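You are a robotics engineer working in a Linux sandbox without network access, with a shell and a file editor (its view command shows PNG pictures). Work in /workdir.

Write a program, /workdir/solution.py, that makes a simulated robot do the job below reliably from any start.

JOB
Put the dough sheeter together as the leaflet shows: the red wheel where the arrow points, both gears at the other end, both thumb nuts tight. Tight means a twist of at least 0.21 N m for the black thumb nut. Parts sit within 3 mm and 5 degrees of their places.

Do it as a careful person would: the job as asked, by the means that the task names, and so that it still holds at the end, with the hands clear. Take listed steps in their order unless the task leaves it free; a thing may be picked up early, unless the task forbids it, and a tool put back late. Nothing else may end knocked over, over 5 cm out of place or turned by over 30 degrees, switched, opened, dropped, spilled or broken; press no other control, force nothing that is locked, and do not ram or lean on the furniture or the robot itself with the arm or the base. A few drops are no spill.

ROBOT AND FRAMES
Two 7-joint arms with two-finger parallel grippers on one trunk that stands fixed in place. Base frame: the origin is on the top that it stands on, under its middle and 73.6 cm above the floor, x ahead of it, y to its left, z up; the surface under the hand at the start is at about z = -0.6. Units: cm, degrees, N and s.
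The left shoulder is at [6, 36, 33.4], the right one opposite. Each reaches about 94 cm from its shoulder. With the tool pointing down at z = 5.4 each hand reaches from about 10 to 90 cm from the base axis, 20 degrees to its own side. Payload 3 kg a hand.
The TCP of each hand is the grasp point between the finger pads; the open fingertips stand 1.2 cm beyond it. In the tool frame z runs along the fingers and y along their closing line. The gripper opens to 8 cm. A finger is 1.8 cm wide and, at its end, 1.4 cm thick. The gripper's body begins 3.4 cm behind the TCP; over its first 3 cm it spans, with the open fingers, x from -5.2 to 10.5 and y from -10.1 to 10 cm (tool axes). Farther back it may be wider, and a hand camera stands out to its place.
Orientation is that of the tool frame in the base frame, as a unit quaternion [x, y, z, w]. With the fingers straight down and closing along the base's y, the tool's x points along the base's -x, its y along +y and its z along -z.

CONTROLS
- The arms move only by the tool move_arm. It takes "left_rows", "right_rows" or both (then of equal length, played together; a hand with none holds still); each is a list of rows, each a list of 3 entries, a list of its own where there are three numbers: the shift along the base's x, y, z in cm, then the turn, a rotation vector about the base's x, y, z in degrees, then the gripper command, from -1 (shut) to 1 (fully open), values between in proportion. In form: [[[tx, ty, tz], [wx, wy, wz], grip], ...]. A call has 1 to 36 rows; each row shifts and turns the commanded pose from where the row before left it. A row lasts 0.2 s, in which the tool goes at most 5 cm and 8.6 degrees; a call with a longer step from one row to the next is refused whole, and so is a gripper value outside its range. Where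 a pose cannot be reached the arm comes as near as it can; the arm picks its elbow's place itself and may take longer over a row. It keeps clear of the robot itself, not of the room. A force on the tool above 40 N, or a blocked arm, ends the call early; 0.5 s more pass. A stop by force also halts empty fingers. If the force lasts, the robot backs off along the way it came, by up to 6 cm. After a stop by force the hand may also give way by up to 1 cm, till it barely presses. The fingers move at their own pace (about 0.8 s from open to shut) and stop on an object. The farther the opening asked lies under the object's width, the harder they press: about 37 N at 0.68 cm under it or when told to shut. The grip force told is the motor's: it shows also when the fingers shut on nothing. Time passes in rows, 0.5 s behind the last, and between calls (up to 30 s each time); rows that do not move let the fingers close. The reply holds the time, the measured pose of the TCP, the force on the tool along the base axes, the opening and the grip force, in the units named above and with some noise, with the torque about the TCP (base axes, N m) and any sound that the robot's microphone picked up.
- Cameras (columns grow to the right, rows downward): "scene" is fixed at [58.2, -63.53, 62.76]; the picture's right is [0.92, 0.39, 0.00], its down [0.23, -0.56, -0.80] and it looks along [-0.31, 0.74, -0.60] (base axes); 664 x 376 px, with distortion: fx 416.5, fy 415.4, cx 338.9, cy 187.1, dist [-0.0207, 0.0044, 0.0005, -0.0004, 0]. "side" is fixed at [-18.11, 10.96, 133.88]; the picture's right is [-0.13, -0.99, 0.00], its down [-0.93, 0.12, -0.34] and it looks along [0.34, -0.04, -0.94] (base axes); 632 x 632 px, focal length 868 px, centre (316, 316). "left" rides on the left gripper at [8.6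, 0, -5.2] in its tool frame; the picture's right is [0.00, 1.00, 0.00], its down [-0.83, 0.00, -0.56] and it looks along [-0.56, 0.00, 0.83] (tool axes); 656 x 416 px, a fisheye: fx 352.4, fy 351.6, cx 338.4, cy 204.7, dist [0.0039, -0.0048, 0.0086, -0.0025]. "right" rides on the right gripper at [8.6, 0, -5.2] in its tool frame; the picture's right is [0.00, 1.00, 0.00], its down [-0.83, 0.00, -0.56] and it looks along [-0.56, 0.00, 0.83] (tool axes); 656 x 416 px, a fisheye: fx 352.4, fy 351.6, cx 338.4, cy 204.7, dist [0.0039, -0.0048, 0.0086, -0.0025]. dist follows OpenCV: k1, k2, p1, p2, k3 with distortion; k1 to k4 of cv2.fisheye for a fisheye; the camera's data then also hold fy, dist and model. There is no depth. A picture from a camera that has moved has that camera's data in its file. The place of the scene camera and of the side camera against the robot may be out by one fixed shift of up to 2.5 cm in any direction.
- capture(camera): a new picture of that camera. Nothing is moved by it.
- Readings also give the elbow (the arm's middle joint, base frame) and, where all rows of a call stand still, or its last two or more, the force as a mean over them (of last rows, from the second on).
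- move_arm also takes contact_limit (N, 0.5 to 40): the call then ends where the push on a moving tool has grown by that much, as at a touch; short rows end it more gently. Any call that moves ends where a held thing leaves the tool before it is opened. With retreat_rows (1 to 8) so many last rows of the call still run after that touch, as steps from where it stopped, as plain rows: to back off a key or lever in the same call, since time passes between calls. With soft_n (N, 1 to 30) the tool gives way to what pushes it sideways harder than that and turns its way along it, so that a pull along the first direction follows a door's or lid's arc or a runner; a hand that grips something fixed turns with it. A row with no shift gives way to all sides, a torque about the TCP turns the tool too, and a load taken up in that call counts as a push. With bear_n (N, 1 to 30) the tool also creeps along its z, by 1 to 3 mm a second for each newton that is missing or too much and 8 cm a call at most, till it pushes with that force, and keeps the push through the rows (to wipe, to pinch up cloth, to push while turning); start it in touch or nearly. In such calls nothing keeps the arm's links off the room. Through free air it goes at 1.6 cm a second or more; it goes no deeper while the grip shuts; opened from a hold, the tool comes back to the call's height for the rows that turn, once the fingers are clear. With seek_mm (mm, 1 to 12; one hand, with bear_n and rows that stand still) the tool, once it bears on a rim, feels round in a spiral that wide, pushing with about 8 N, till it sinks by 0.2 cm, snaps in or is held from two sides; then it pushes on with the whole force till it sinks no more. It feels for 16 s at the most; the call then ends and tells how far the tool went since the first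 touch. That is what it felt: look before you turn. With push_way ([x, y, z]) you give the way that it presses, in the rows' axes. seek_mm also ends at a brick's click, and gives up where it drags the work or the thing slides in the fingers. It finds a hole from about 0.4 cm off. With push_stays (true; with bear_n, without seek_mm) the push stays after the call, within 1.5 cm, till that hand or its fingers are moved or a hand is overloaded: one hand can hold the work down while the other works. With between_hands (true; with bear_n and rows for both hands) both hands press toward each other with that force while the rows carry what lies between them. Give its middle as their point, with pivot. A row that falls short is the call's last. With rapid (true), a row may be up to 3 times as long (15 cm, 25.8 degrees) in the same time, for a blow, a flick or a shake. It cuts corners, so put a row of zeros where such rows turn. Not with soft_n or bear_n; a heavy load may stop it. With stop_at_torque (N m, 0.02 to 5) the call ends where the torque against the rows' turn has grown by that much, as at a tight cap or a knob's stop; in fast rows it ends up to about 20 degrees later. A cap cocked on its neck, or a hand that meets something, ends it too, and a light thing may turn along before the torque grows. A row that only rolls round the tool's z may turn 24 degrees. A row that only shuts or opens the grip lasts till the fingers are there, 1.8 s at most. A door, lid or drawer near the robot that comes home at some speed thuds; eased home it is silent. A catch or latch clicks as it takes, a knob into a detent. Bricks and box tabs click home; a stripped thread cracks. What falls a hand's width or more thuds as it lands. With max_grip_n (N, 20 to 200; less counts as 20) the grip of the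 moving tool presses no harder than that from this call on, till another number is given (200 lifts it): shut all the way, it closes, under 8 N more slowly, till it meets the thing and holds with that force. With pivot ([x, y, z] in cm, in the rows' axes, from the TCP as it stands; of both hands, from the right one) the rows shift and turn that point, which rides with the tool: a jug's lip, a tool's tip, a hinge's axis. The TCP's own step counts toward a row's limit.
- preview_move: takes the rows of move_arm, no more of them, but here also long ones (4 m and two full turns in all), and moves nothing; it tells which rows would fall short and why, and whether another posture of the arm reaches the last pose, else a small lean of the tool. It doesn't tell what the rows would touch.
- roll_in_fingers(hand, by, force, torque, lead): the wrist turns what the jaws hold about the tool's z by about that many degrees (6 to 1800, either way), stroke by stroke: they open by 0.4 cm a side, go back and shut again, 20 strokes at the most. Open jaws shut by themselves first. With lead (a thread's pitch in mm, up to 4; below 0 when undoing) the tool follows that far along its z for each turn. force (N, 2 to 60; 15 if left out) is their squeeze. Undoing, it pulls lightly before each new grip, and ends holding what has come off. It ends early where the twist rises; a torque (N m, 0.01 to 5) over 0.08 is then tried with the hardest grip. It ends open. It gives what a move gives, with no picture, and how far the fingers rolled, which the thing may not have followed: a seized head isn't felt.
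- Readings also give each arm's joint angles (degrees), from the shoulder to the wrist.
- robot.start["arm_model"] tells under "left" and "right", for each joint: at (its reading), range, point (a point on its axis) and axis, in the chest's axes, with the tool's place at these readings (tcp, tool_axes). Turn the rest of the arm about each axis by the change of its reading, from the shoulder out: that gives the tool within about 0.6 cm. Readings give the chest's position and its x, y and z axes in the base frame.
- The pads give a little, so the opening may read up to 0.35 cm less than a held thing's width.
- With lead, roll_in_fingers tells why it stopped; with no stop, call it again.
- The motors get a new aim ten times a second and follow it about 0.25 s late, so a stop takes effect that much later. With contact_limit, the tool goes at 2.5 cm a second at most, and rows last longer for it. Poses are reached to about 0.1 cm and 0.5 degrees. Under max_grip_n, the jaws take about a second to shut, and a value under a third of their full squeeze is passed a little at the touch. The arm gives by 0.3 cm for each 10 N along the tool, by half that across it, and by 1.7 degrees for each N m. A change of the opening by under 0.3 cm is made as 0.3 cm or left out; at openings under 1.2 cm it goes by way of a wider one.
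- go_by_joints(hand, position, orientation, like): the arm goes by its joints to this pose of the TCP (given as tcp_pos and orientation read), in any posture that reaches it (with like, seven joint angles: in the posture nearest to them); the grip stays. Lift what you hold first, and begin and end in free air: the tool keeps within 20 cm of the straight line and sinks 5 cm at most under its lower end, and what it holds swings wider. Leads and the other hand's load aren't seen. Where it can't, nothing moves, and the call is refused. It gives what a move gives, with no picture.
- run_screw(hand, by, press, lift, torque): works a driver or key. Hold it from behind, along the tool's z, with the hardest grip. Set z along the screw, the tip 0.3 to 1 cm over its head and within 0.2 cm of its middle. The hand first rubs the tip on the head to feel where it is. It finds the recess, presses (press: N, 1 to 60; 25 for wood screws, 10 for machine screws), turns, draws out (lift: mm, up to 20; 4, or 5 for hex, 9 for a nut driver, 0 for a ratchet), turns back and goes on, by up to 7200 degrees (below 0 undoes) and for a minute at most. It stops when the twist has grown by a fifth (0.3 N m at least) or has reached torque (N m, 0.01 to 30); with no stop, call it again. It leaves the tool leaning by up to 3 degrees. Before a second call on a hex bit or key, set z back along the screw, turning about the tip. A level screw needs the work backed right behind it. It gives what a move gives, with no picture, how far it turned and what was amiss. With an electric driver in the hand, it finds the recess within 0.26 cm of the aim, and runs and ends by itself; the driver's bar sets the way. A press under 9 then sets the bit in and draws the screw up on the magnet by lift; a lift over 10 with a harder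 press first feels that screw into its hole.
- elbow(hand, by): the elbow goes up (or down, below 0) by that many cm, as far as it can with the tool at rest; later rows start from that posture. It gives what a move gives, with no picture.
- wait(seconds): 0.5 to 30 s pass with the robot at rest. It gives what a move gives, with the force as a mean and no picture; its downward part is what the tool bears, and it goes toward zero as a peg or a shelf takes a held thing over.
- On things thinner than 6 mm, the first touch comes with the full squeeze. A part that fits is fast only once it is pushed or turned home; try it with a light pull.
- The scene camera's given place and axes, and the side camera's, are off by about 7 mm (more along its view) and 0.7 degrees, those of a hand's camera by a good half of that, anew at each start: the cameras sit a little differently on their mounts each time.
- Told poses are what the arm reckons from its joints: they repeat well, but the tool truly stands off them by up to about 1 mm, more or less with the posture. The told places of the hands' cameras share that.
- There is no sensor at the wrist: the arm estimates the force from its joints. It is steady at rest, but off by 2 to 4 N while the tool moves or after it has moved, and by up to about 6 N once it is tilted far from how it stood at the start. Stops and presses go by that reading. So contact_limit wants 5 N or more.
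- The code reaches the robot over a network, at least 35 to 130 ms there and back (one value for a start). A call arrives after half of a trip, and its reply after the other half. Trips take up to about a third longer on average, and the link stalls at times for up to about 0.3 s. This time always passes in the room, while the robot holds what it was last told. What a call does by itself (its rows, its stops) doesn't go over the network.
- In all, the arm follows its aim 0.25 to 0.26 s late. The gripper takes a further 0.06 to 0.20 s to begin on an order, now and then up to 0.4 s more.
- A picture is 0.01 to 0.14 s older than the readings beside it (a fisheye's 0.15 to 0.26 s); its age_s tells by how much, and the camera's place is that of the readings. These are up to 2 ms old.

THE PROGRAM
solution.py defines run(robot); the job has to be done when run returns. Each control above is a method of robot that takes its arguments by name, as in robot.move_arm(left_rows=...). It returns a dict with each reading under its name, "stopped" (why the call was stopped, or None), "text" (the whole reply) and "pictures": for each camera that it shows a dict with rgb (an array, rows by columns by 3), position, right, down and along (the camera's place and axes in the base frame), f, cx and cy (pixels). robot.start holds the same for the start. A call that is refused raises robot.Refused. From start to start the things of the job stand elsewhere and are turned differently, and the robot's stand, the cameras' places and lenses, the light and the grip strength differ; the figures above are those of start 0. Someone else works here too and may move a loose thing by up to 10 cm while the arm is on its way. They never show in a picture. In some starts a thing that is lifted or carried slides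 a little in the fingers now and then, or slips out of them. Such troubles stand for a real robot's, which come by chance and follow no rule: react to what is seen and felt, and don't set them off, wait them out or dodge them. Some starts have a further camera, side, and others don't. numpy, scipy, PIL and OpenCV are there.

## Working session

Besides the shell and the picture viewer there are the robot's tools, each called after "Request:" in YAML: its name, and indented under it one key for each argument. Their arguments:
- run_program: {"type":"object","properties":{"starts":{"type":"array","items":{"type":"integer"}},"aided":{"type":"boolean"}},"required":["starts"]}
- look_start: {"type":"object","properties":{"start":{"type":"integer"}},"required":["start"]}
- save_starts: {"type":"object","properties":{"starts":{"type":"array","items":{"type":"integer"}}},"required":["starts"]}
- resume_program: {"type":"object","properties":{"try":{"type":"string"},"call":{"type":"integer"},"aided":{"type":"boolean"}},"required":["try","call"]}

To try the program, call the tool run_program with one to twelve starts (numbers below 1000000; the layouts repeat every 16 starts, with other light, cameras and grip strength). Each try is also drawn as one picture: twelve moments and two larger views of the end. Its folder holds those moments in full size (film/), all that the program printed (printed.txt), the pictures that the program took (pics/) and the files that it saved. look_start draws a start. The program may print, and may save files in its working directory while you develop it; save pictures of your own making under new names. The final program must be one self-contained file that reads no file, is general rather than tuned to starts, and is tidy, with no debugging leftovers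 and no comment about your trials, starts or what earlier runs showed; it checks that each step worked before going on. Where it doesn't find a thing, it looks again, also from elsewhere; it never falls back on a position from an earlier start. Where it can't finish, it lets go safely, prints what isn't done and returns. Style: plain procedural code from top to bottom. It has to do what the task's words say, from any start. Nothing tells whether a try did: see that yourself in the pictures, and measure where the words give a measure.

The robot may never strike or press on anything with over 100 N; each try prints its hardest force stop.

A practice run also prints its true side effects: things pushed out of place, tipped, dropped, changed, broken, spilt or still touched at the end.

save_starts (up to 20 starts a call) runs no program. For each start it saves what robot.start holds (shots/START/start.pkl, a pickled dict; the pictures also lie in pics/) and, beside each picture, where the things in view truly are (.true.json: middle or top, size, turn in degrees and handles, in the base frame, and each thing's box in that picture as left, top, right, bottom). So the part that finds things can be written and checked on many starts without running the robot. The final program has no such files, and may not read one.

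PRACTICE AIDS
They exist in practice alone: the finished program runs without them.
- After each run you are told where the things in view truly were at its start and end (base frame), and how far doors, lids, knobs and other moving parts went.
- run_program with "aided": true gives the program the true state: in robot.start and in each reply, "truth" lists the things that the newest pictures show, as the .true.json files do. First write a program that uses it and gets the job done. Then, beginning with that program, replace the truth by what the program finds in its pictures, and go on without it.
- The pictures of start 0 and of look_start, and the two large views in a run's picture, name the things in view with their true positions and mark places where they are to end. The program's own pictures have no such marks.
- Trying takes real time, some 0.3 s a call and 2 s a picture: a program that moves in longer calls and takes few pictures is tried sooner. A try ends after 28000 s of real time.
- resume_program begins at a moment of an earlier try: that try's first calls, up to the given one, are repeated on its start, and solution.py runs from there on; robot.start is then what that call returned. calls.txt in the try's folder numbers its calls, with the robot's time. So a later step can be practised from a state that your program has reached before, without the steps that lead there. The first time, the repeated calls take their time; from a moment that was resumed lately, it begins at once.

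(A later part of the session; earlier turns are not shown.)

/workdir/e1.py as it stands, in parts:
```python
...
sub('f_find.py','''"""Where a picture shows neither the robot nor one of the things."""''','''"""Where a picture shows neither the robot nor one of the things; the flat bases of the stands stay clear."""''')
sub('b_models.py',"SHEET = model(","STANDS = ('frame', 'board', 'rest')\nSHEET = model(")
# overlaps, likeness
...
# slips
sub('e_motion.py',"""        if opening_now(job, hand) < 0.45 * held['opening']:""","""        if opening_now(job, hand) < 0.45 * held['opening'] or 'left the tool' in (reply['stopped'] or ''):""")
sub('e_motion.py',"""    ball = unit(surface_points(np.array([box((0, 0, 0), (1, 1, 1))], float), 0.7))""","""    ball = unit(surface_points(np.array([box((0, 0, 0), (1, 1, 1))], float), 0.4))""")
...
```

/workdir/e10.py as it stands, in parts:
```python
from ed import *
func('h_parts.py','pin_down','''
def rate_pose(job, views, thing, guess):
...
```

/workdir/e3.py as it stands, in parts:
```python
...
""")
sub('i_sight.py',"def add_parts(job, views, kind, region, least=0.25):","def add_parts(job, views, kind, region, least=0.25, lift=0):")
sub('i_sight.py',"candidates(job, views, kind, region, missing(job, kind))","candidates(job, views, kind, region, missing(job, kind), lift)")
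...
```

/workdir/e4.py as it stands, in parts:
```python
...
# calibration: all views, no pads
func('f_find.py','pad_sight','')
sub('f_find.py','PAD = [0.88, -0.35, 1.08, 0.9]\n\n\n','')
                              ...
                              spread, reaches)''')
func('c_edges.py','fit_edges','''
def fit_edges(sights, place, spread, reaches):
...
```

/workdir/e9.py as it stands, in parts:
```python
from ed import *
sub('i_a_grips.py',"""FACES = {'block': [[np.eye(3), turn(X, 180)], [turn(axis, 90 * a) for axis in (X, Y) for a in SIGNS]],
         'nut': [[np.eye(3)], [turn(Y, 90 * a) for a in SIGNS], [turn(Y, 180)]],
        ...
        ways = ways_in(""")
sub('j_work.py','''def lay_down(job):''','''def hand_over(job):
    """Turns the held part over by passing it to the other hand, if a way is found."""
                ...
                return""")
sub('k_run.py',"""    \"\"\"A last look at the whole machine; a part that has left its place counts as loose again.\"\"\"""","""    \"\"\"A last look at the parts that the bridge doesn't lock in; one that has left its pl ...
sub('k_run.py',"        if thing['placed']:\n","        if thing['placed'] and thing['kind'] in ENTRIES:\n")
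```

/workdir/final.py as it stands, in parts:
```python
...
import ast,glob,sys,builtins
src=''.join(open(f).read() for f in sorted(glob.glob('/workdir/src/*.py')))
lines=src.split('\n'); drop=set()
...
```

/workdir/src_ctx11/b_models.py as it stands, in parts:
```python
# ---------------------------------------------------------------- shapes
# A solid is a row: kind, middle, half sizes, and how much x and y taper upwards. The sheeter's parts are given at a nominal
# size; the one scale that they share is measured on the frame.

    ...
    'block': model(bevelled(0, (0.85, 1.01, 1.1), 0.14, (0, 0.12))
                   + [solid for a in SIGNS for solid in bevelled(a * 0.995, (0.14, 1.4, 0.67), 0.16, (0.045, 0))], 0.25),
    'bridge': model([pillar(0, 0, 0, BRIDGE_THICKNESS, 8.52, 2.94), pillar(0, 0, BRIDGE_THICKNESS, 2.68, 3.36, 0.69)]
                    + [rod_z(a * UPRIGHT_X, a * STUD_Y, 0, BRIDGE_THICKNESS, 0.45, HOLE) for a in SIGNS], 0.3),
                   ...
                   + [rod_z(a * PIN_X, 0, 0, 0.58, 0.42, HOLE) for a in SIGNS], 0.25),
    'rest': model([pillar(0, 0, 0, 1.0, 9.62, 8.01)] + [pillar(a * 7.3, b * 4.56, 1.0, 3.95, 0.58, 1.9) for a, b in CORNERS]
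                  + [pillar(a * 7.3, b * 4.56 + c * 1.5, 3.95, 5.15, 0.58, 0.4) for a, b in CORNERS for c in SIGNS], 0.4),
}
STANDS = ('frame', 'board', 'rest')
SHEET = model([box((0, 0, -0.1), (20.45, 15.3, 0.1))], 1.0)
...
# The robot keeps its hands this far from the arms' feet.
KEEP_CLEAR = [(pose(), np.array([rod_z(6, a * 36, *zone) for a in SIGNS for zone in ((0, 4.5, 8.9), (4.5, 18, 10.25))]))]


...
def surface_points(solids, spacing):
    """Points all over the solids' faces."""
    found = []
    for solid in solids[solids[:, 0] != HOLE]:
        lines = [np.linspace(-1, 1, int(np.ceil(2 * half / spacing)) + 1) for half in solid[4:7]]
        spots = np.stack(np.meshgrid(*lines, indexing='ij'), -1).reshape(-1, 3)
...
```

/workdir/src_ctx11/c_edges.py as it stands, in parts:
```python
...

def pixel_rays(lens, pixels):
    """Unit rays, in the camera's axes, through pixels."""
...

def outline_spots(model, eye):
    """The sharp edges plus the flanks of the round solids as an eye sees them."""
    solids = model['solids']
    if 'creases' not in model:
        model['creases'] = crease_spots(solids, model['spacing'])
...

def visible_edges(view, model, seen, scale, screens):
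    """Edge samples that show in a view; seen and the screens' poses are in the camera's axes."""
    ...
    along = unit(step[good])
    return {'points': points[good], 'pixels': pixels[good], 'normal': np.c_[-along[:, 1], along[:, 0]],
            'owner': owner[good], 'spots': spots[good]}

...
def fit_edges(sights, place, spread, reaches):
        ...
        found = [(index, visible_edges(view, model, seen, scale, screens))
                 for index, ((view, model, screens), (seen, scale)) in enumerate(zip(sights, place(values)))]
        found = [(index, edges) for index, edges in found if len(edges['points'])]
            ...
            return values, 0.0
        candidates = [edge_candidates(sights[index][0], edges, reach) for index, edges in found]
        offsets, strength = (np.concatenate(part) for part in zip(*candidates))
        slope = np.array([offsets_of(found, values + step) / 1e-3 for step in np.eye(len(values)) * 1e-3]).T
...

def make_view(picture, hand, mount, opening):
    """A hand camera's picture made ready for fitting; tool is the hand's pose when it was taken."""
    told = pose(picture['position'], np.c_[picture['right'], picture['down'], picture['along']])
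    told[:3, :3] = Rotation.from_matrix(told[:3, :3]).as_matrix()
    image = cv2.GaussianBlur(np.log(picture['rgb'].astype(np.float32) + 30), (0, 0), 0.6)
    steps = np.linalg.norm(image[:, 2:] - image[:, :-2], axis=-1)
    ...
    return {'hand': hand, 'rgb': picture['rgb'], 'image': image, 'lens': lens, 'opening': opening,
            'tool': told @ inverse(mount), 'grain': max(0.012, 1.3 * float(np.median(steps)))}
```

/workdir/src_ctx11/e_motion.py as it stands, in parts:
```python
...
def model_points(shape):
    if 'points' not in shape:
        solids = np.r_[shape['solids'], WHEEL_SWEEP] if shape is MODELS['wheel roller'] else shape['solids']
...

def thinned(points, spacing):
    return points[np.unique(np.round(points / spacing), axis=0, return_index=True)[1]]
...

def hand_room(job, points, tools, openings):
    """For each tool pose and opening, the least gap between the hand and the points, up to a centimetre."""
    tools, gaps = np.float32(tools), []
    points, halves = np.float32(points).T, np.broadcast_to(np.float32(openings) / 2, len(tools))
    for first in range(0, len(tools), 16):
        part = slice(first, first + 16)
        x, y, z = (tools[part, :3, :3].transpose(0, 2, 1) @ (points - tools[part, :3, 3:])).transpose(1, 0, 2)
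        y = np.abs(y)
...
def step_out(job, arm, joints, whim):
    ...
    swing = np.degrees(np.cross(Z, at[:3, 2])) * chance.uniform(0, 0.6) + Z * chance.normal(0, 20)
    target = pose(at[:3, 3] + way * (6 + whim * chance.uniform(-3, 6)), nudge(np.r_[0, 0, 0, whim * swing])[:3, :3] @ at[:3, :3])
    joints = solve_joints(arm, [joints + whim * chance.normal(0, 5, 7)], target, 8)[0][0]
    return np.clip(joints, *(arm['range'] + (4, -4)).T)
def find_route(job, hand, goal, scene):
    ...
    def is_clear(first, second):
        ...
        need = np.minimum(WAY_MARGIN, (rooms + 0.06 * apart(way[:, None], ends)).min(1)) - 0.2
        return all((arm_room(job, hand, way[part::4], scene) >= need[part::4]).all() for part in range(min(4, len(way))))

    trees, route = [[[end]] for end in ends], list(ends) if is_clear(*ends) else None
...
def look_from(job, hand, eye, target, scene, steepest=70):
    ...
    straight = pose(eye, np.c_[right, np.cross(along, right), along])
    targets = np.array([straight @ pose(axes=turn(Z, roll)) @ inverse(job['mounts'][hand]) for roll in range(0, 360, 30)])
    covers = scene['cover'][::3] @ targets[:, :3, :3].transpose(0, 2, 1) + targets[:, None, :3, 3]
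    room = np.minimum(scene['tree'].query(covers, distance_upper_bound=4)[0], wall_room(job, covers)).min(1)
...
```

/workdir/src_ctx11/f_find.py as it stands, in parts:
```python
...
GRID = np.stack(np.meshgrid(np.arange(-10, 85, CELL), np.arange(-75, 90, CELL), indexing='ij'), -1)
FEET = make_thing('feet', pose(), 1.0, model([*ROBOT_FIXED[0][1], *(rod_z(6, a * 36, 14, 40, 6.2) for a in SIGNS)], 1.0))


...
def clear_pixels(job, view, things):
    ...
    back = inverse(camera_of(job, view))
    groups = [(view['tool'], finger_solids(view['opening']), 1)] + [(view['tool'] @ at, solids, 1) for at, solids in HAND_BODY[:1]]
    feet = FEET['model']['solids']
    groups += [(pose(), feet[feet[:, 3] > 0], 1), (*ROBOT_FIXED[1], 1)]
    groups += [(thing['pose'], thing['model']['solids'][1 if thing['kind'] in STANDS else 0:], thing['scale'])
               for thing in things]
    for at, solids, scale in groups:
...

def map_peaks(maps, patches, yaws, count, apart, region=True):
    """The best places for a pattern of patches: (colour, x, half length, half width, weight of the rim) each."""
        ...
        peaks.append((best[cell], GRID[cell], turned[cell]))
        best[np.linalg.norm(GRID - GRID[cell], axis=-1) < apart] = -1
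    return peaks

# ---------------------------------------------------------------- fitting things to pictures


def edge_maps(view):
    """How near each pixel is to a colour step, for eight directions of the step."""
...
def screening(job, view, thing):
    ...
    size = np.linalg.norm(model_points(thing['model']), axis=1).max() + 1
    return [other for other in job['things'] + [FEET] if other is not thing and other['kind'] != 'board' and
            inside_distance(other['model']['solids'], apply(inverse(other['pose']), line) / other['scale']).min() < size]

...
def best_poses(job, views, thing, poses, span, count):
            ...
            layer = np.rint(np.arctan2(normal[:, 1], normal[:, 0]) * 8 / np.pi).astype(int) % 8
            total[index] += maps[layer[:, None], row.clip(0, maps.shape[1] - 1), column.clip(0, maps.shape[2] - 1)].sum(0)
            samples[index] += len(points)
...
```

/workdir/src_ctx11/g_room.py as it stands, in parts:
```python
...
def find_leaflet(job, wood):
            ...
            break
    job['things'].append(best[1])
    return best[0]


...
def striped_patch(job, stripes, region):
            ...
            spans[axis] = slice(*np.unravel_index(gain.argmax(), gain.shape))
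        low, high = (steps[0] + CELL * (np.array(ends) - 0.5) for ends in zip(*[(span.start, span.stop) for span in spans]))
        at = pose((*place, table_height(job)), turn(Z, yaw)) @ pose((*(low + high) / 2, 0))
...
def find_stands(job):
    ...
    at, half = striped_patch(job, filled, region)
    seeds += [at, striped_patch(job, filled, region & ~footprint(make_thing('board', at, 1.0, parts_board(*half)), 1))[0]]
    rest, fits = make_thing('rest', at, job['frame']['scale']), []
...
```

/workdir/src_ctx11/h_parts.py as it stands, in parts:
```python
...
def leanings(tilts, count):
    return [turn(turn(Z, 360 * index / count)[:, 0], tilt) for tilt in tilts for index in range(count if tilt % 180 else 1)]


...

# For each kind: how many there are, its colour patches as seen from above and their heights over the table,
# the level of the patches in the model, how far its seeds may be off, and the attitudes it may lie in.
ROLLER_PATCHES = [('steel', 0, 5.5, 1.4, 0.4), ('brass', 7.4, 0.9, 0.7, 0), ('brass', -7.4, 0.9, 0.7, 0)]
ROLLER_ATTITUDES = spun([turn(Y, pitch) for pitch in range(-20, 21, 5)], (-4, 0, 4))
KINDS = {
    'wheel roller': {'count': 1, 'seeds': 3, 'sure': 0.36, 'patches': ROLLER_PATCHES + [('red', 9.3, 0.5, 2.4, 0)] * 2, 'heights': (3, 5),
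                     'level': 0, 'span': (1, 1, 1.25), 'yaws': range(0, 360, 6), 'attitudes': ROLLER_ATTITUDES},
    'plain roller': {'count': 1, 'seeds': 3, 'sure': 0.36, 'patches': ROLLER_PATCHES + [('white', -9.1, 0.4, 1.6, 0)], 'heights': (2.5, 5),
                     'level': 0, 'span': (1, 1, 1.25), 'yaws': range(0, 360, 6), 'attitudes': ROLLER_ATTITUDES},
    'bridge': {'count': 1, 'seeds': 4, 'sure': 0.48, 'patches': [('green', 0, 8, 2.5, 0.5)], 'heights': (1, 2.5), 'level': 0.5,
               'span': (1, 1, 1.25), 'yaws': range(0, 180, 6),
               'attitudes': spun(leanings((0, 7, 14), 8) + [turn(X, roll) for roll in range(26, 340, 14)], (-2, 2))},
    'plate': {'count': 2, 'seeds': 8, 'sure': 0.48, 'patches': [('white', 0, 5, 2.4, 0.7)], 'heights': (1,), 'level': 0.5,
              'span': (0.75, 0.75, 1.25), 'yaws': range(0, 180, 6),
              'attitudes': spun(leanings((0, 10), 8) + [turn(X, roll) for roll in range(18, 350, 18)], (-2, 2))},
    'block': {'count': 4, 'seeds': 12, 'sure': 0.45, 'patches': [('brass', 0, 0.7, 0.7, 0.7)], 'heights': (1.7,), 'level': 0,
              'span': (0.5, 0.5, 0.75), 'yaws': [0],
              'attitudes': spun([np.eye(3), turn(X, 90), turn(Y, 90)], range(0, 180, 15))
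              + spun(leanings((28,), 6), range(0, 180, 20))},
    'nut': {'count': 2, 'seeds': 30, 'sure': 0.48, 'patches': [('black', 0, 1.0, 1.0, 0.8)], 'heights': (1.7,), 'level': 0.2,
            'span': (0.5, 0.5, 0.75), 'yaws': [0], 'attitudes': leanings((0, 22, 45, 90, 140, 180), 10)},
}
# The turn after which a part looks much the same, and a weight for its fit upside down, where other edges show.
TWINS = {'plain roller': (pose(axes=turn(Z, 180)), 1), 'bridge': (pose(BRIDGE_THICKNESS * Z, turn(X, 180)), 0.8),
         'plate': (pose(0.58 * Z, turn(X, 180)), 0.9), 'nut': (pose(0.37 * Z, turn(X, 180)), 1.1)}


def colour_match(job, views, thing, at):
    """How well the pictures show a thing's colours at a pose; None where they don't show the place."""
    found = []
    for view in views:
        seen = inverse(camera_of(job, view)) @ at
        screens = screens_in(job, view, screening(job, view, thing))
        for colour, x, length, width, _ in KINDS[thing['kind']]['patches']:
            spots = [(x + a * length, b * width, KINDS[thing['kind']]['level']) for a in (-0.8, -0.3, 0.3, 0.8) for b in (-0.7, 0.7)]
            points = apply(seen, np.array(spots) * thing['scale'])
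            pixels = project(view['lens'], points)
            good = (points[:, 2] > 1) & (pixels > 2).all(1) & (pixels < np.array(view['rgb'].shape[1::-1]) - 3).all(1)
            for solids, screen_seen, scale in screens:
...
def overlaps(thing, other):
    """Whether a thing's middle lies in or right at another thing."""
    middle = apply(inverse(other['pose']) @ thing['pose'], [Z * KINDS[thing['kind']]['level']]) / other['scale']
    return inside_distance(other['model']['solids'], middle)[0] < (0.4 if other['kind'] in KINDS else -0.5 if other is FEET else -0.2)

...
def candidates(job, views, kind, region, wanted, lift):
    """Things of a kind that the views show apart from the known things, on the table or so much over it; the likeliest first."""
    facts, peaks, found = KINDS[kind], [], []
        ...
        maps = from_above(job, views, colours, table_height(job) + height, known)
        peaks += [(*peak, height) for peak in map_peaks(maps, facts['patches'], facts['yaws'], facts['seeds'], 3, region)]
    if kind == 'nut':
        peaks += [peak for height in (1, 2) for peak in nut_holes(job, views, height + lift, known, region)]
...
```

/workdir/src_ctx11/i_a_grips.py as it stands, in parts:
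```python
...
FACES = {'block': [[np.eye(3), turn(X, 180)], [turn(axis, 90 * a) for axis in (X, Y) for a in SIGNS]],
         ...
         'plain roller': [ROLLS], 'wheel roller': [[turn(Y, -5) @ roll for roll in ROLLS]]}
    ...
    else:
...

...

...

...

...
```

```bash
cd /workdir && python3 final.py v/final_before.py >/dev/null && cat > v/tidy1.py <<'EOF'
import sys; sys.path.insert(0,'/workdir')
from ed import sub, func
B='b_models.py'
sub(B,"""# A solid is a row: kind, middle, half sizes, and how much x and y taper upwards. The sheeter's parts are given at a nominal
# size; the one scale that they share is measured on the frame.""","""# A solid is a row: kind, middle, half sizes, and how much x and y taper upwards. The sheeter's parts are given at a
# nominal size; the one scale that they share is measured on the frame.""")
sub(B,"""                   + [solid for a in SIGNS for solid in bevelled(a * 0.995, (0.14, 1.4, 0.67), 0.16, (0.045, 0))], 0.25),""",
"""                   + [solid for a in SIGNS for solid in bevelled(a * 0.995, (0.14, 1.4, 0.67), 0.16, (0.045, 0))],
                   0.25),""")
sub(B,"""    'rest': model([pillar(0, 0, 0, 1.0, 9.62, 8.01)] + [pillar(a * 7.3, b * 4.56, 1.0, 3.95, 0.58, 1.9) for a, b in CORNERS]
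                  + [pillar(a * 7.3, b * 4.56 + c * 1.5, 3.95, 5.15, 0.58, 0.4) for a, b in CORNERS for c in SIGNS], 0.4),""",
"""    'rest': model([pillar(0, 0, 0, 1.0, 9.62, 8.01)]
                  + [pillar(a * 7.3, b * 4.56, 1.0, 3.95, 0.58, 1.9) for a, b in CORNERS]
                  + [pillar(a * 7.3, b * 4.56 + c * 1.5, 3.95, 5.15, 0.58, 0.4) for a, b in CORNERS for c in SIGNS],
                  0.4),""")
sub(B,"""KEEP_CLEAR = [(pose(), np.array([rod_z(6, a * 36, *zone) for a in SIGNS for zone in ((0, 4.5, 8.9), (4.5, 18, 10.25))]))]""",
"""KEEP_CLEAR = [(pose(), np.array([rod_z(6, a * 36, *zone) for a in SIGNS
                                 for zone in ((0, 4.5, 8.9), (4.5, 18, 10.25))]))]""")

C='c_edges.py'
func(C,'pixel_rays','')
s=open('/workdir/src/'+C).read()
a=s.index('def outline_spots'); b=s.index('def make_view')
import re
part=s[a:b]
part=part.replace("def outline_spots(model, eye)","def outline_spots(shape, eye)").replace("model['","shape['").replace("not in model:","not in shape:")
part=part.replace("def visible_edges(view, model,","def visible_edges(view, shape,").replace("outline_spots(model, eye)","outline_spots(shape, eye)")
part=part.replace("visible_edges(view, model, seen","visible_edges(view, shape, seen").replace("((view, model, screens), (seen","((view, shape, screens), (seen")
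part=part.replace("        candidates = [edge_candidates","        steps = [edge_candidates").replace("zip(*candidates)","zip(*steps)")
part=part.replace("""    return {'points': points[good], 'pixels': pixels[good], 'normal': np.c_[-along[:, 1], along[:, 0]],
            'owner': owner[good], 'spots': spots[good]}""","""    return {'points': points[good], 'pixels': pixels[good], 'normal': np.c_[-along[:, 1], along[:, 0]]}""")
open('/workdir/src/'+C,'w').write(s[:a]+part+s[b:])

E='e_motion.py'
sub(E,"""    target = pose(at[:3, 3] + way * (6 + whim * chance.uniform(-3, 6)), nudge(np.r_[0, 0, 0, whim * swing])[:3, :3] @ at[:3, :3])""",
"""    target = pose(at[:3, 3] + way * (6 + whim * chance.uniform(-3, 6)),
                  nudge(np.r_[0, 0, 0, whim * swing])[:3, :3] @ at[:3, :3])""")
sub(E,"""        return all((arm_room(job, hand, way[part::4], scene) >= need[part::4]).all() for part in range(min(4, len(way))))""",
"""        return all((arm_room(job, hand, way[part::4], scene) >= need[part::4]).all()
                   for part in range(min(4, len(way))))""")
sub(E,"""    targets = np.array([straight @ pose(axes=turn(Z, roll)) @ inverse(job['mounts'][hand]) for roll in range(0, 360, 30)])""",
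"""    targets = np.array([straight @ pose(axes=turn(Z, roll)) @ inverse(job['mounts'][hand])
                        for roll in range(0, 360, 30)])""")

F='f_find.py'
sub(F,"""FEET = make_thing('feet', pose(), 1.0, model([*ROBOT_FIXED[0][1], *(rod_z(6, a * 36, 14, 40, 6.2) for a in SIGNS)], 1.0))""",
"""FEET = make_thing('feet', pose(), 1.0,
                  model([*ROBOT_FIXED[0][1], *(rod_z(6, a * 36, 14, 40, 6.2) for a in SIGNS)], 1.0))""")
sub(F,"""    groups = [(view['tool'], finger_solids(view['opening']), 1)] + [(view['tool'] @ at, solids, 1) for at, solids in HAND_BODY[:1]]
    feet = FEET['model']['solids']
    groups += [(pose(), feet[feet[:, 3] > 0], 1), (*ROBOT_FIXED[1], 1)]
""","""    feet = FEET['model']['solids']
    groups = [(view['tool'], finger_solids(view['opening']), 1), (view['tool'], HAND_BODY[0][1], 1),
              (pose(), feet[feet[:, 3] > 0], 1), (*ROBOT_FIXED[1], 1)]
""")
sub(F,"""    return [other for other in job['things'] + [FEET] if other is not thing and other['kind'] != 'board' and
            inside_distance(other['model']['solids'], apply(inverse(other['pose']), line) / other['scale']).min() < size]""",
"""    return [other for other in job['things'] + [FEET]
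            if other is not thing and other['kind'] != 'board' and least_gap(other, line) < size]""")
sub(E,"""def thinned(points, spacing):""",'''def least_gap(thing, points):
    """How near the points come to a thing, at its nominal size; below zero, how deep they are in it."""
    return inside_distance(thing['model']['solids'], apply(inverse(thing['pose']), points) / thing['scale']).min()


def thinned(points, spacing):''')
sub(F,"""            total[index] += maps[layer[:, None], row.clip(0, maps.shape[1] - 1), column.clip(0, maps.shape[2] - 1)].sum(0)""",
"""            row, column = row.clip(0, maps.shape[1] - 1), column.clip(0, maps.shape[2] - 1)
            total[index] += maps[layer[:, None], row, column].sum(0)""")
sub(F,"""# ---------------------------------------------------------------- fitting things to pictures


""","""# ---------------------------------------------------------------- fitting things to pictures

""")

G='g_room.py'
sub(G,"""        low, high = (steps[0] + CELL * (np.array(ends) - 0.5) for ends in zip(*[(span.start, span.stop) for span in spans]))""",
"""        low, high = steps[0] + CELL * (np.array([(span.start, span.stop) for span in spans]).T - 0.5)""")
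sub(G,"""    seeds += [at, striped_patch(job, filled, region & ~footprint(make_thing('board', at, 1.0, parts_board(*half)), 1))[0]]""",
"""    taken = footprint(make_thing('board', at, 1.0, parts_board(*half)), 1)
    seeds += [at, striped_patch(job, filled, region & ~taken)[0]]""")
sub(G,"""    job['things'].append(best[1])
    return best[0]
""","""    job['leaflet'] = best[1]
    job['things'].append(job['leaflet'])
""")
sub('k_run.py',"""    job['leaflet'] = job['things'][-1]
""","")

H='h_parts.py'
sub(H,"""    return [turn(turn(Z, 360 * index / count)[:, 0], tilt) for tilt in tilts for index in range(count if tilt % 180 else 1)]""",
"""    return [turn(turn(Z, 360 * index / count)[:, 0], tilt)
            for tilt in tilts for index in range(count if tilt % 180 else 1)]""")
s=open('/workdir/src/'+H).read()
a=s.index('# For each kind: how many'); b=s.index('# The turn after which')
s=s[:a]+'''ROLLER_PATCHES = [('steel', 0, 5.5, 1.4, 0.4), ('brass', 7.4, 0.9, 0.7, 0), ('brass', -7.4, 0.9, 0.7, 0)]
ROLLER_ATTITUDES = spun([turn(Y, pitch) for pitch in range(-20, 21, 5)], (-4, 0, 4))
# For each kind: how many there are, how many seeds are tried, and the worth of a sure find; its colour patches as seen
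# from above, their heights over the table and their level in the model; how far the seeds may be off, how they are
# turned, and the attitudes that the part may lie in.
KINDS = {
    'wheel roller': {
        'count': 1, 'seeds': 3, 'sure': 0.36,
        'patches': ROLLER_PATCHES + [('red', 9.3, 0.5, 2.4, 0)] * 2, 'heights': (3, 5), 'level': 0,
        'span': (1, 1, 1.25), 'yaws': range(0, 360, 6), 'attitudes': ROLLER_ATTITUDES},
    'plain roller': {
        'count': 1, 'seeds': 3, 'sure': 0.36,
        'patches': ROLLER_PATCHES + [('white', -9.1, 0.4, 1.6, 0)], 'heights': (2.5, 5), 'level': 0,
        'span': (1, 1, 1.25), 'yaws': range(0, 360, 6), 'attitudes': ROLLER_ATTITUDES},
    'bridge': {
        'count': 1, 'seeds': 4, 'sure': 0.48,
        'patches': [('green', 0, 8, 2.5, 0.5)], 'heights': (1, 2.5), 'level': 0.5,
        'span': (1, 1, 1.25), 'yaws': range(0, 180, 6),
        'attitudes': spun(leanings((0, 7, 14), 8) + [turn(X, roll) for roll in range(26, 340, 14)], (-2, 2))},
    'plate': {
        'count': 2, 'seeds': 8, 'sure': 0.48,
        'patches': [('white', 0, 5, 2.4, 0.7)], 'heights': (1,), 'level': 0.5,
        'span': (0.75, 0.75, 1.25), 'yaws': range(0, 180, 6),
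        'attitudes': spun(leanings((0, 10), 8) + [turn(X, roll) for roll in range(18, 350, 18)], (-2, 2))},
    'block': {
        'count': 4, 'seeds': 12, 'sure': 0.45,
        'patches': [('brass', 0, 0.7, 0.7, 0.7)], 'heights': (1.7,), 'level': 0,
        'span': (0.5, 0.5, 0.75), 'yaws': [0],
        'attitudes': (spun([np.eye(3), turn(X, 90), turn(Y, 90)], range(0, 180, 15))
                      + spun(leanings((28,), 6), range(0, 180, 20)))},
    'nut': {
        'count': 2, 'seeds': 30, 'sure': 0.48,
        'patches': [('black', 0, 1.0, 1.0, 0.8)], 'heights': (1.7,), 'level': 0.2,
        'span': (0.5, 0.5, 0.75), 'yaws': [0], 'attitudes': leanings((0, 22, 45, 90, 140, 180), 10)},
}
'''+s[b:]
open('/workdir/src/'+H,'w').write(s)
sub(H,"""    found = []
    for view in views:
        seen = inverse(camera_of(job, view)) @ at""","""    facts, found = KINDS[thing['kind']], []
    for view in views:
        seen = inverse(camera_of(job, view)) @ at""")
sub(H,"""        for colour, x, length, width, _ in KINDS[thing['kind']]['patches']:
            spots = [(x + a * length, b * width, KINDS[thing['kind']]['level']) for a in (-0.8, -0.3, 0.3, 0.8) for b in (-0.7, 0.7)]""",
"""        for colour, x, length, width, _ in facts['patches']:
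            spots = [(x + a * length, b * width, facts['level']) for a in (-0.8, -0.3, 0.3, 0.8) for b in (-0.7, 0.7)]""")
sub(H,"""    middle = apply(inverse(other['pose']) @ thing['pose'], [Z * KINDS[thing['kind']]['level']]) / other['scale']
    return inside_distance(other['model']['solids'], middle)[0] < (0.4 if other['kind'] in KINDS else -0.5 if other is FEET else -0.2)""",
"""    middle = apply(thing['pose'], [Z * KINDS[thing['kind']]['level']])
    return least_gap(other, middle) < (0.4 if other['kind'] in KINDS else -0.5 if other is FEET else -0.2)""")
sub(H,'''    """Things of a kind that the views show apart from the known things, on the table or so much over it; the likeliest first."""''',
'''    """Unknown things of a kind that the views show on the table, or so much over it; the likeliest first."""''')
sub(H,"""        peaks += [(*peak, height) for peak in map_peaks(maps, facts['patches'], facts['yaws'], facts['seeds'], 3, region)]""",
"""        peaks += [(*peak, height)
                  for peak in map_peaks(maps, facts['patches'], facts['yaws'], facts['seeds'], 3, region)]""")
s=open('/workdir/src/'+F).read()
s=s.replace("count, apart, region=True","count, spacing, region=True").replace("axis=-1) < apart] = -1","axis=-1) < spacing] = -1")
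open('/workdir/src/'+F,'w').write(s)

I='i_a_grips.py'
sub(I,"""         'nut': [[np.eye(3)], [turn(Y, 180)]], 'plate': [[np.eye(3)], [turn(Y, 180)]], 'bridge': [[np.eye(3)], [turn(Y, 180)]],
         'plain roller': [ROLLS], 'wheel roller': [[turn(Y, -5) @ roll for roll in ROLLS]]}""",
"""         'plain roller': [ROLLS], 'wheel roller': [[turn(Y, -5) @ roll for roll in ROLLS]],
         **dict.fromkeys(('nut', 'plate', 'bridge'), [[np.eye(3)], [turn(Y, 180)]])}""")
sub(I,"""        grips = grip_family(scale, 1.38, across[:1], [(x, 0, 1.75, 1.5 * abs(x)) for x in np.arange(-2.7, 2.8, 0.9)], offsets, pitches)""",
"""        grips = grip_family(scale, 1.38, across[:1], [(x, 0, 1.75, 1.5 * abs(x)) for x in np.arange(-2.7, 2.8, 0.9)],
                            offsets, pitches)""")
sub(I,"""        grips += grip_family(scale, 5.88, across[:1], [(x, 0, 0.4, 4 + abs(x)) for x in (-7, -5, 0, 5, 7)], [(0, 1, 0)], around, False)""",
"""        grips += grip_family(scale, 5.88, across[:1], [(x, 0, 0.4, 4 + abs(x)) for x in (-7, -5, 0, 5, 7)],
                             [(0, 1, 0)], around, False)""")
sub(I,"""        grips += grip_family(scale, 5.66, across, [(0, 0, 0.3, 2), (5.3, 0, 1.2, 3)], [(0, 0.5, 0), (0, 1.1, 1)], around, False)""",
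"""        grips += grip_family(scale, 5.66, across, [(0, 0, 0.3, 2), (5.3, 0, 1.2, 3)],
                             [(0, 0.5, 0), (0, 1.1, 1)], around, False)""")
sub(I,"""        grips += grip_family(scale, 2.86, across[:1], [(0, 0, 0.1, 0)], [(0, 0.3, 0), (0, 0.65, 0.5), (0, 1, 2)], around, False)""",
"""        grips += grip_family(scale, 2.86, across[:1], [(0, 0, 0.1, 0)],
                             [(0, 0.3, 0), (0, 0.65, 0.5), (0, 1, 2)], around, False)""")
sub(I,"""    for along, up in [(along, 0) for along in np.arange(0, back + 0.1, 0.8)] + [(back, up) for up in (1, 2, 3.5, 5.5, 8, 11)]:""",
"""    stations = [(along, 0) for along in np.arange(0, back + 0.1, 0.8)] + [(back, up) for up in (1, 2, 3.5, 5.5, 8, 11)]
    for along, up in stations:""")
sub(I,"""            gaps = shaft_gaps(job, points, [shifted(tool, Z * short) for _, tool in trials], loosened(width), least=least)""",
"""            tools = [shifted(tool, Z * short) for _, tool in trials]
            gaps = shaft_gaps(job, points, tools, loosened(width), least=least)""")
sub(I,"""    x, y, z = (tools[:, :3, :3].transpose(0, 2, 1) @ (thinned(thing_points(thing), 0.25).T - tools[:, :3, 3:])).transpose(1, 0, 2)""",
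"""    x, y, z = in_tools(tools, thinned(thing_points(thing), 0.25))""")
sub(E,"""def hand_room(job, points, tools, openings):""",'''def in_tools(tools, points):
    """The x, y and z of points in the axes of each tool pose."""
    return (tools[:, :3, :3].transpose(0, 2, 1) @ (points.T - tools[:, :3, 3:])).transpose(1, 0, 2)


def hand_room(job, points, tools, openings):''')
sub(E,"points, halves = np.float32(points).T, np.broadcast_to","points, halves = np.float32(points), np.broadcast_to")
sub(E,"""        x, y, z = (tools[part, :3, :3].transpose(0, 2, 1) @ (points - tools[part, :3, 3:])).transpose(1, 0, 2)""",
"""        x, y, z = in_tools(tools[part], points)""")
sub(I,"""        steps = chance.normal(0, np.r_[100, (high - low)[1:]], (*shape, len(low))) * 10 ** chance.uniform(-2, -0.9, (*shape, 1))""",
"""        steps = chance.normal(0, np.r_[100, (high - low)[1:]], (*shape, len(low)))
        steps *= 10 ** chance.uniform(-2, -0.9, (*shape, 1))""")
sub(I,"""            yield {'cost': -worth, 'tool': tool, 'opening': values[6], 'back': 0, 'aside': values[4], 'grip': {
                'tool': inverse(thing['pose']) @ tool @ pose(values[4] * Y), 'width': 2.6 * thing['scale'], 'exact': False}}""",
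"""            grip = {'tool': inverse(thing['pose']) @ tool @ pose(values[4] * Y), 'width': 2.6 * thing['scale'],
                    'exact': False}
            yield {'cost': -worth, 'tool': tool, 'opening': values[6], 'back': 0, 'aside': values[4], 'grip': grip}""")
sub(I,"""        usable = [{**grip, 'cost': grip['cost'] + found[0][0], 'ways': found} for grip, found in zip(grips, ways) if found]""",
"""        usable = [{**grip, 'cost': grip['cost'] + found[0][0], 'ways': found}
                  for grip, found in zip(grips, ways) if found]""")
sub(I,'''"""How a part that sits so in the hand can be laid on the open table: cost, whether on a wrong face, and its pose."""''',
'''"""How a part that sits so in the hand can be laid on the open table: cost, whether on a wrong face, and pose."""''')
sub(I,'''"""Grips by which the other hand can take a part over and lay it right: its tool in the holder's axes, and the width."""''',
'''"""How the other hand can take a part over and lay it right: its tool in the holder's axes, and the width."""''')
sub(I,"""    points = np.concatenate([group_points(HAND_BODY, 0.8), thing_points(thing, seat)]
                            + [surface_points(finger_solids(opening), 0.3) for opening in (width, loosened(width, 1.2))])""",
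"""    fingers = [surface_points(finger_solids(opening), 0.3) for opening in (width, loosened(width, 1.2))]
    points = np.concatenate([group_points(HAND_BODY, 0.8), thing_points(thing, seat), *fingers])""")
sub(I,'''"""A free spot for a part, best one that both arms reach: the part's pose, the tool's, and a posture over it; or None."""''',
'''"""The poses of a part and the tool on a free spot, best one that both arms reach, and a posture; or None."""''')
sub(I,"""    low, tall = (cKDTree(scene['points'][(heights > least) & (heights < 22), :2], balanced_tree=False) for least in (-1, 3.5))""",
"""    low, tall = (cKDTree(scene['points'][(heights > least) & (heights < 22), :2], balanced_tree=False)
                 for least in (-1, 3.5))""")
sub(I,"""                if (low.query(thinned(thing_points(thing, at), 1)[:, :2])[0].min() > 1.5 and hand_room(job, points, [tool], width + 2)[0] > 0.9""",
"""                if (low.query(thinned(thing_points(thing, at), 1)[:, :2])[0].min() > 1.5
                        and hand_room(job, points, [tool], width + 2)[0] > 0.9""")
sub(I,"""        return (min(tall.query(end[:2])[0], wall_room(job, end + 50 * Z)) - 0.5 * min(stretch(job, hand, end) for hand in HANDS)""",
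"""        return (min(tall.query(end[:2])[0], wall_room(job, end + 50 * Z))
                - 0.5 * min(stretch(job, hand, end) for hand in HANDS)""")
sub(I,"""    gaps = [(tree.query(thinned(thing_points(other), 0.5))[0].min(), other) for other in loose_parts(job) if other is not thing]""",
"""    gaps = [(tree.query(thinned(thing_points(other), 0.5))[0].min(), other)
            for other in loose_parts(job) if other is not thing]""")
sub(I,"""    return [other for other in neighbours(job, thing, 2) if other['pose'][2, 3] > thing_points(thing)[:, 2].min() + 0.3
            and inside_distance(other['model']['solids'], apply(inverse(other['pose']), swept) / other['scale']).min() < -0.15]""",
"""    return [other for other in neighbours(job, thing, 2)
            if other['pose'][2, 3] > thing_points(thing)[:, 2].min() + 0.3 and least_gap(other, swept) < -0.15]""")
sub(I,"""    outside = (np.abs(apply(inverse(frame['pose']), thing_points(thing))[:, :2]) - np.multiply((10, 8.5), frame['scale'])).max(1).min()""",
"""    local = apply(inverse(frame['pose']), thing_points(thing))
    outside = (np.abs(local[:, :2]) - np.multiply((10, 8.5), frame['scale'])).max(1).min()""")
sub(I,"""    return not any(slant(-way['tool'][:3, 2]) < 35 for way in ways_to_take(job, scene, thing, job['grips'][thing['kind']]))""",
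"""    return not any(slant(-way['tool'][:3, 2]) < 35
                   for way in ways_to_take(job, scene, thing, job['grips'][thing['kind']]))""")

S='i_sight.py'
sub(S,"""    others = [other for other in lying_things(job, [thing]) if distance(other['pose'], pose(middle)) < span + size_of(other)]
    for index, eye in enumerate(eyes):
        backs = [(other, inverse(other['pose'])) for other in others]
        cost[index] += 120 * np.mean(np.any([np.zeros(len(points))] + [
            hidden(other['model']['solids'], apply(back, eye) / other['scale'], apply(back, points + 0.4 * Z) / other['scale'])
            for other, back in backs], 0))
""","""    screens = [(other['model']['solids'], inverse(other['pose']), other['scale'])
               for other in lying_things(job, [thing]) if distance(other['pose'], pose(middle)) < span + size_of(other)]
    for index, eye in enumerate(eyes):
        unseen = np.zeros(len(points), bool)
        for solids, back, scale in screens:
            unseen |= hidden(solids, apply(back, eye) / scale, apply(back, points + 0.4 * Z) / scale)
        cost[index] += 120 * unseen.mean()
""")
sub(S,"""        poses = [thing['pose']] + [pose(start[:3, 3], turn(Z, heading(start[:3, 0])) @ axes) for axes in facts['attitudes']]
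        worth = pin_down(job, views, thing, poses, (1, 1, 1), 5)""",
"""        poses = [pose(start[:3, 3], axes) for axes in spun(facts['attitudes'], [heading(start[:3, 0])])]
        worth = pin_down(job, views, thing, [thing['pose'], *poses], (1, 1, 1), 5)""")
sub(S,"""        if match is not None and match < 0.15 and fit_thing(job, views, other, other['pose'], (0.3, 0.3, 0.3, 3, 3, 3))[1] < 0.33:""",
"""        if (match is not None and match < 0.15
                and fit_thing(job, views, other, other['pose'], (0.3, 0.3, 0.3, 3, 3, 3))[1] < 0.33):""")

J='j_work.py'
sub(J,"""    if np.linalg.norm(way) > 3.5 and not glide(job, hand, shifted(target, -2 * unit(way)), step=0.5, contact_limit=limit):
        return False""","""    near = shifted(target, -2 * unit(way))
    if np.linalg.norm(way) > 3.5 and not glide(job, hand, near, step=0.5, contact_limit=limit):
        return False""")
sub(J,"""            seat = nudge(np.r_[off[:3, 3] * (1, 0, 1) - Y * plan.get('aside', 0), rotation_vector(off[:3, :3]) * Y]) @ inverse(grip)
            job['held'] = {'hand': hand, 'thing': thing, 'seat': seat, 'opening': opening_now(job, hand), 'share': 0.45,
                           'origin': {**plan, 'at': lying, 'tool': lying @ grip}}""",
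"""            slide = nudge(np.r_[off[:3, 3] * (1, 0, 1) - Y * plan.get('aside', 0), rotation_vector(off[:3, :3]) * Y])
            job['held'] = {'hand': hand, 'thing': thing, 'seat': slide @ inverse(grip), 'share': 0.45,
                           'opening': opening_now(job, hand), 'origin': {**plan, 'at': lying, 'tool': lying @ grip}}""")
sub(J,"""                find_seat(job, take_view(job, hand), (0.05, 0.1, 0.05, 0.5, 1, 0.5) if plan['grip']['exact'] else (0.3, 0.3, 0.3, 8, 8, 8))""",
"""                spread = (0.05, 0.1, 0.05, 0.5, 1, 0.5) if plan['grip']['exact'] else (0.3, 0.3, 0.3, 8, 8, 8)
                find_seat(job, take_view(job, hand), spread)""")
sub(J,"""    glide(job, hand, out, shifted(out, Z * max(1, plan['tool'][2, 3] + plan['height'] - out[2, 3])), step=0.5, contact_limit=25)""",
"""    above = shifted(out, Z * max(1, plan['tool'][2, 3] + plan['height'] - out[2, 3]))
    glide(job, hand, out, above, step=0.5, contact_limit=25)""")
sub(J,"""ENTRIES = {'bridge': STUD_TOP - UPRIGHT_TOP, 'nut': STUD_TOP - UPRIGHT_TOP - BRIDGE_THICKNESS, 'plate': PIN_TOP - PIN_POST_TOP}""",
"""ENTRIES = {'bridge': STUD_TOP - UPRIGHT_TOP, 'nut': STUD_TOP - UPRIGHT_TOP - BRIDGE_THICKNESS,
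           'plate': PIN_TOP - PIN_POST_TOP}""")
sub(J,'''"""Lowers the held part till the tool is nearly at a pose, a little aside if it catches; tells whether it went in."""''',
'''"""Lowers the tool with its part nearly to a pose, a little aside if it catches; tells whether the part went in."""''')
sub(J,"""    view = take_view(job, hand)
    at, share = max((fit_thing(job, [view], thing, shifted(goal, Z * guess), (0.05, 0.05, 0.3, 0.3, 0.3, 0.01), (10, 7, 5, 3, 2))""",
"""    view, spread = take_view(job, hand), (0.05, 0.05, 0.3, 0.3, 0.3, 0.01)
    at, share = max((fit_thing(job, [view], thing, shifted(goal, Z * guess), spread, (10, 7, 5, 3, 2))""")
sub(J,"""    if goal is None or np.linalg.norm(thing['pose'][:2, 3] - goal[:2, 3]) > 1 or not thing.get('tight', thing['kind'] != 'nut'):
        return False""","""    if goal is None or np.linalg.norm(thing['pose'][:2, 3] - goal[:2, 3]) > 1:
        return False
    if thing['kind'] == 'nut' and not thing.get('tight'):
        return False""")
sub(J,"""    if goal is not None and distance(thing['pose'], goal) < 2 and sits_after_all(job, hands_for(job, goal[:3, 3])[0], thing, goal):
        return
    if not inspect(job, thing):
        return find_again(job, thing)
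    for neighbour in burdens(job, thing):
        if neighbour['tries'] <= thing['tries']:
            return handle(job, neighbour)
    plan = (goal is not None and plan_fitting(job, thing, goal)) or plan_shifting(job, thing)
    if not plan:
        for hand in hands_for(job, thing['pose'][:3, 3]) if size_of(thing) < 3 else ():
            plan = plan_dragging(job, hand, thing)
            if plan:
                return drag(job, thing, plan)
        for neighbour in blockers(job, thing):
            if neighbour['tries'] <= thing['tries']:
                return handle(job, neighbour)
        debug('no plan', thing['kind'])
        return None
""","""    if (goal is not None and distance(thing['pose'], goal) < 2
            and sits_after_all(job, hands_for(job, goal[:3, 3])[0], thing, goal)):
        return
    if not inspect(job, thing):
        find_again(job, thing)
        return
    if move_one_away(job, thing, burdens(job, thing)):
        return
    plan = (goal is not None and plan_fitting(job, thing, goal)) or plan_shifting(job, thing)
    if not plan:
        make_room(job, thing)
        return
""")
sub(J,"""def handle(job, thing, goal=None):""",'''def move_one_away(job, thing, others):
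    """Lays one of the parts that are in a part's way elsewhere; tells whether there was one to try."""
    for other in others:
        if other['tries'] <= thing['tries']:
            handle(job, other)
            return True
    return False


def make_room(job, thing):
    """For a part that can't be taken where it lies: draws it out if it is small, or else moves a neighbour."""
    for hand in hands_for(job, thing['pose'][:3, 3]) if size_of(thing) < 3 else ():
        plan = plan_dragging(job, hand, thing)
        if plan:
            drag(job, thing, plan)
            return
    debug('no plan', thing['kind'])
    move_one_away(job, thing, blockers(job, thing))


def handle(job, thing, goal=None):''')

sub('k_run.py',"""    job['told mounts'] = {hand: inverse(job['aim'][hand]) @ make_view(robot.start['pictures'][hand], hand, pose(), 8)['tool']
                          for hand in HANDS}""","""    job['told mounts'] = {hand: inverse(job['aim'][hand]) @ told_pose(robot.start['pictures'][hand]) for hand in HANDS}""")
sub(C,"""def make_view(picture, hand, mount, opening):""",'''def told_pose(picture):
    """Where the robot reckons that a picture's camera was."""
    axes = np.c_[picture['right'], picture['down'], picture['along']]
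    return pose(picture['position'], Rotation.from_matrix(axes).as_matrix())


def make_view(picture, hand, mount, opening):''')
sub(C,"""    told = pose(picture['position'], np.c_[picture['right'], picture['down'], picture['along']])
    told[:3, :3] = Rotation.from_matrix(told[:3, :3]).as_matrix()
""","")
sub(C,"'tool': told @ inverse(mount)","'tool': told_pose(picture) @ inverse(mount)")
EOF
python3 v/tidy1.py && python3 final.py v/final.py && grep -n '.\{121,\}' v/final.py; grep -n -B3 -A3 '^# -----' v/final.py | head -150
```

```text
lines 2590 unused set()
long 0 over130 0
14-DOWN = np.diag([-1.0, 1.0, -1.0])
15-
16-
17:# ---------------------------------------------------------------- poses
18-
19-def turn(axis, degrees):
20-    """Rotation matrix about an axis."""
--
77-    return (degrees + 180) % 360 - 180
78-
79-
80:# ---------------------------------------------------------------- shapes
81-# A solid is a row: kind, middle, half sizes, and how much x and y taper upwards. The sheeter's parts are given at a
82-# nominal size; the one scale that they share is measured on the frame.
83-
--
196-    return points[inside_distance(solids, points) > -0.02]
197-
198-
199:# ---------------------------------------------------------------- cameras and edge fitting
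200-
201-def project(lens, points):
202-    """Pixels of points given in the axes of a fisheye camera."""
--
404-            'tool': told_pose(picture) @ inverse(mount), 'grain': max(0.012, 1.3 * float(np.median(steps)))}
405-
406-
407:# ---------------------------------------------------------------- arm kinematics
408-
409-def make_arm(start, hand):
410-    """Joint axes and a cover of spheres (link, middle, radius) from the robot's own description."""
--
506-            for share in np.arange(1, count + 1) / count]
507-
508-
509:# ---------------------------------------------------------------- clearances
510-
511-WAY_MARGIN = 2.0
512-JOINT_WEIGHTS = np.array([1, 1, 1, 1, 0.6, 0.6, 0.3])
--
651-    return np.concatenate(gaps)
652-
653-
654:# ---------------------------------------------------------------- moving
655-
656-def take_reply(job, hand, reply, aim=None):
657-    """Keeps a move's readings and the pose that the arm now aims at; tells whether it went through."""
--
814-    return [(joints[row], which[row]) for _, row in sorted(found)[:count]]
815-
816-
817:# ---------------------------------------------------------------- looking
818-
819-def take_view(job, hand):
820-    picture = job['robot'].capture(camera=hand)['pictures'][hand]
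--
843-    return None
844-
845-
846:# ---------------------------------------------------------------- colours seen from above
847-
848-CELL = 0.25
849-GRID = np.stack(np.meshgrid(np.arange(-10, 85, CELL), np.arange(-75, 90, CELL), indexing='ij'), -1)
--
958-    return peaks
959-
960-
961:# ---------------------------------------------------------------- fitting things to pictures
962-
963-def edge_maps(view):
964-    """How near each pixel is to a colour step, for eight directions of the step."""
--
1068-    return share
1069-
1070-
1071:# ---------------------------------------------------------------- the frame and the room
1072-
1073-def find_frame(job):
1074-    """Finds the frame in the first pictures; tells whether its edges fit."""
--
1206-    job['things'] += [rest, min(boards, key=stripes_on_rails)]
1207-
1208-
1209:# ---------------------------------------------------------------- finding the loose parts
1210-
1211-def leanings(tilts, count):
1212-    return [turn(turn(Z, 360 * index / count)[:, 0], tilt)
--
1347-    return kept
1348-
1349-
1350:# ---------------------------------------------------------------- planning grips
1351-
1352-# The leaflet's steps: what is fitted, its name, and its place in the frame.
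1353-STEPS = ([('wheel roller', 'wheel roller', (0, 0, SLOT_FLOOR + 1.02))]
--
1858-                   for way in ways_to_take(job, scene, thing, job['grips'][thing['kind']]))
1859-
1860-
1861:# ---------------------------------------------------------------- close looks
1862-
1863-SIDES = np.array([turn(Z, bearing) @ turn(Y, lean)[:, 2] for lean in (12, 34, 50) for bearing in range(0, 360, 30)])
1864-# Where a hand's camera looks from and at to see its half of the table.
--
2040-    return votes
2041-
2042-
2043:# ---------------------------------------------------------------- taking and laying down
2044-
2045-TOUCH = 7
2046-
--
2196-    raise RuntimeError('there is no place to lay the ' + thing['kind'] + ' down')
2197-
2198-
2199:# ---------------------------------------------------------------- fitting
2200-
2201-# How far over its place a part first meets the frame; rollers and blocks meet the top of the slots.
2202-ENTRIES = {'bridge': STUD_TOP - UPRIGHT_TOP, 'nut': STUD_TOP - UPRIGHT_TOP - BRIDGE_THICKNESS,
--
2274-    return True
2275-
2276-
2277:# ---------------------------------------------------------------- the thumb nuts
2278-
2279-PITCH_MM = 1.25
2280-# Twists in N m: the one asked for, and with margins for the arm's estimate, where rolling and where tightening ends.
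--
2379-    raise RuntimeError('a thumb nut does not come tight')
2380-
2381-
2382:# ---------------------------------------------------------------- the steps
2383-
2384-def goal_of(job, place):
2385-    return job['frame']['pose'] @ pose(np.multiply(place, job['frame']['scale']))
--
2484-        handle(job, min(crowding, key=lambda thing: thing['tries']))
2485-
2486-
2487:# ---------------------------------------------------------------- the job
2488-
2489-def begin(robot):
2490-    """All that the program keeps track of. Till the room is seen, its bounds are drawn close."""
```

```bash
cd /workdir && export OMP_NUM_THREADS=1 && ./build.sh && ls runs | tail -12 && head -30 kin.py && head -40 t55.py
```

```text
built 2727
031_start45
032_start38
033_start32
033_start33
033_start35
033_start38
033_start39
033_start41
033_start42
033_start43
033_start44
033_start46
"""kin.py checkpoint...: runs the planning of the whole job with a kinematic stand-in."""
exec(open('/workdir/off.py').read())
class Fake:
    class Refused(Exception): pass
    def __init__(s,job):
        s.job=job; s.q={h:joints_now(job,h) for h in HANDS}; s.w={h:8. for h in HANDS}; s.calls=0; s.width=2
    def reply(s):
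        r={'stopped':None,'clock':0,'text':''}; s.calls+=1
        for h in s.q:
            T=tool_at(s.job['arms'][h],s.q[h]); r[h+'_tcp_pos']=T[:3,3]; r[h+'_orientation']=Rotation.from_matrix(T[:3,:3]).as_quat(); r[h+'_joint angles']=s.q[h].copy(); r[h+'_gripper_width']=s.w[h]
            r[h+'_wrist_force']=r[h+'_moment']=r[h+'_grasp_force']=0
        return r
    def go_by_joints(s,hand,position,orientation,like): s.q[hand]=np.array(like); return s.reply()
    def move_arm(s,**k):
        hand='left' if 'left_rows' in k else 'right'; aim=s.job['aim'][hand]
        for sh,sw,g in k[hand+'_rows']:
            aim=pose(aim[:3,3]+sh,nudge(np.r_[sh,sw])[:3,:3]@aim[:3,:3])
        s.q[hand]=solve_joints(s.job['arms'][hand],[s.q[hand]],aim,20)[0][0]; s.w[hand]=(g+1)*4 if g>-1 else s.width
        return s.reply()
VERB='-v' in sys.argv; LOG=[]
def debug(*w):
    if w[0] in('plan','no plan','laid','put in','dragging','no route','fail'): LOG.append(w)
    if VERB and w[0] in('plan','no plan','laid','put in','no route','fail','route','meeting','passing'): print('%5.1f'%time.process_time(),*w)
def debug_route(job,hand,goal,route):
    if not route: debug('no route',hand,joints_now(job,hand),goal,sys._getframe(2).f_code.co_name)
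    elif len(route)>4: debug('route',len(route))
def checkpoint(job): pass
def take_view(job,hand): return {'name':'x','tool':tool_now(job,hand),'hand':hand}
def inspect(job,thing):
    hand,span=hands_for(job,thing['pose'][:3,3])[0],21+size_of(thing)/2
exec(open('/workdir/t47.py').read().split("if __name__=='__main__':\n  R")[0])
def debug(*w): pass
for d in sys.argv[1:]:
    s=int(d.split('start')[-1]); job,V=early(d); job['views']=V; T=truth(s%16); job['things']=[job['frame'],job['leaflet']]; job['held']=None; job['vain']=[]
    calibrate(job,V[12:]+best_views(job,V[:12],job['frame'],12),(8,5,4,3,2,2)); t0=time.time()
    for kind in KINDS: add_parts(job,V,kind,search_region(job))
    out=[]
    for t in job['things'][2:]:
        try: off,dy,tilt,tt=versus(t,T)
        except ValueError: continue
        if np.linalg.norm(off)>0.6 or abs(dy)>8 and t['kind']!='block' or abs(abs(tilt)-tt)>8 and t['kind'] in('plate','bridge','nut'): out.append((t['kind'],round(t['worth'],2),off,round(dy),round(tilt),tt))
    print(d[-12:],len(job['things'])-2,round(time.time()-t0),out,flush=True)
```

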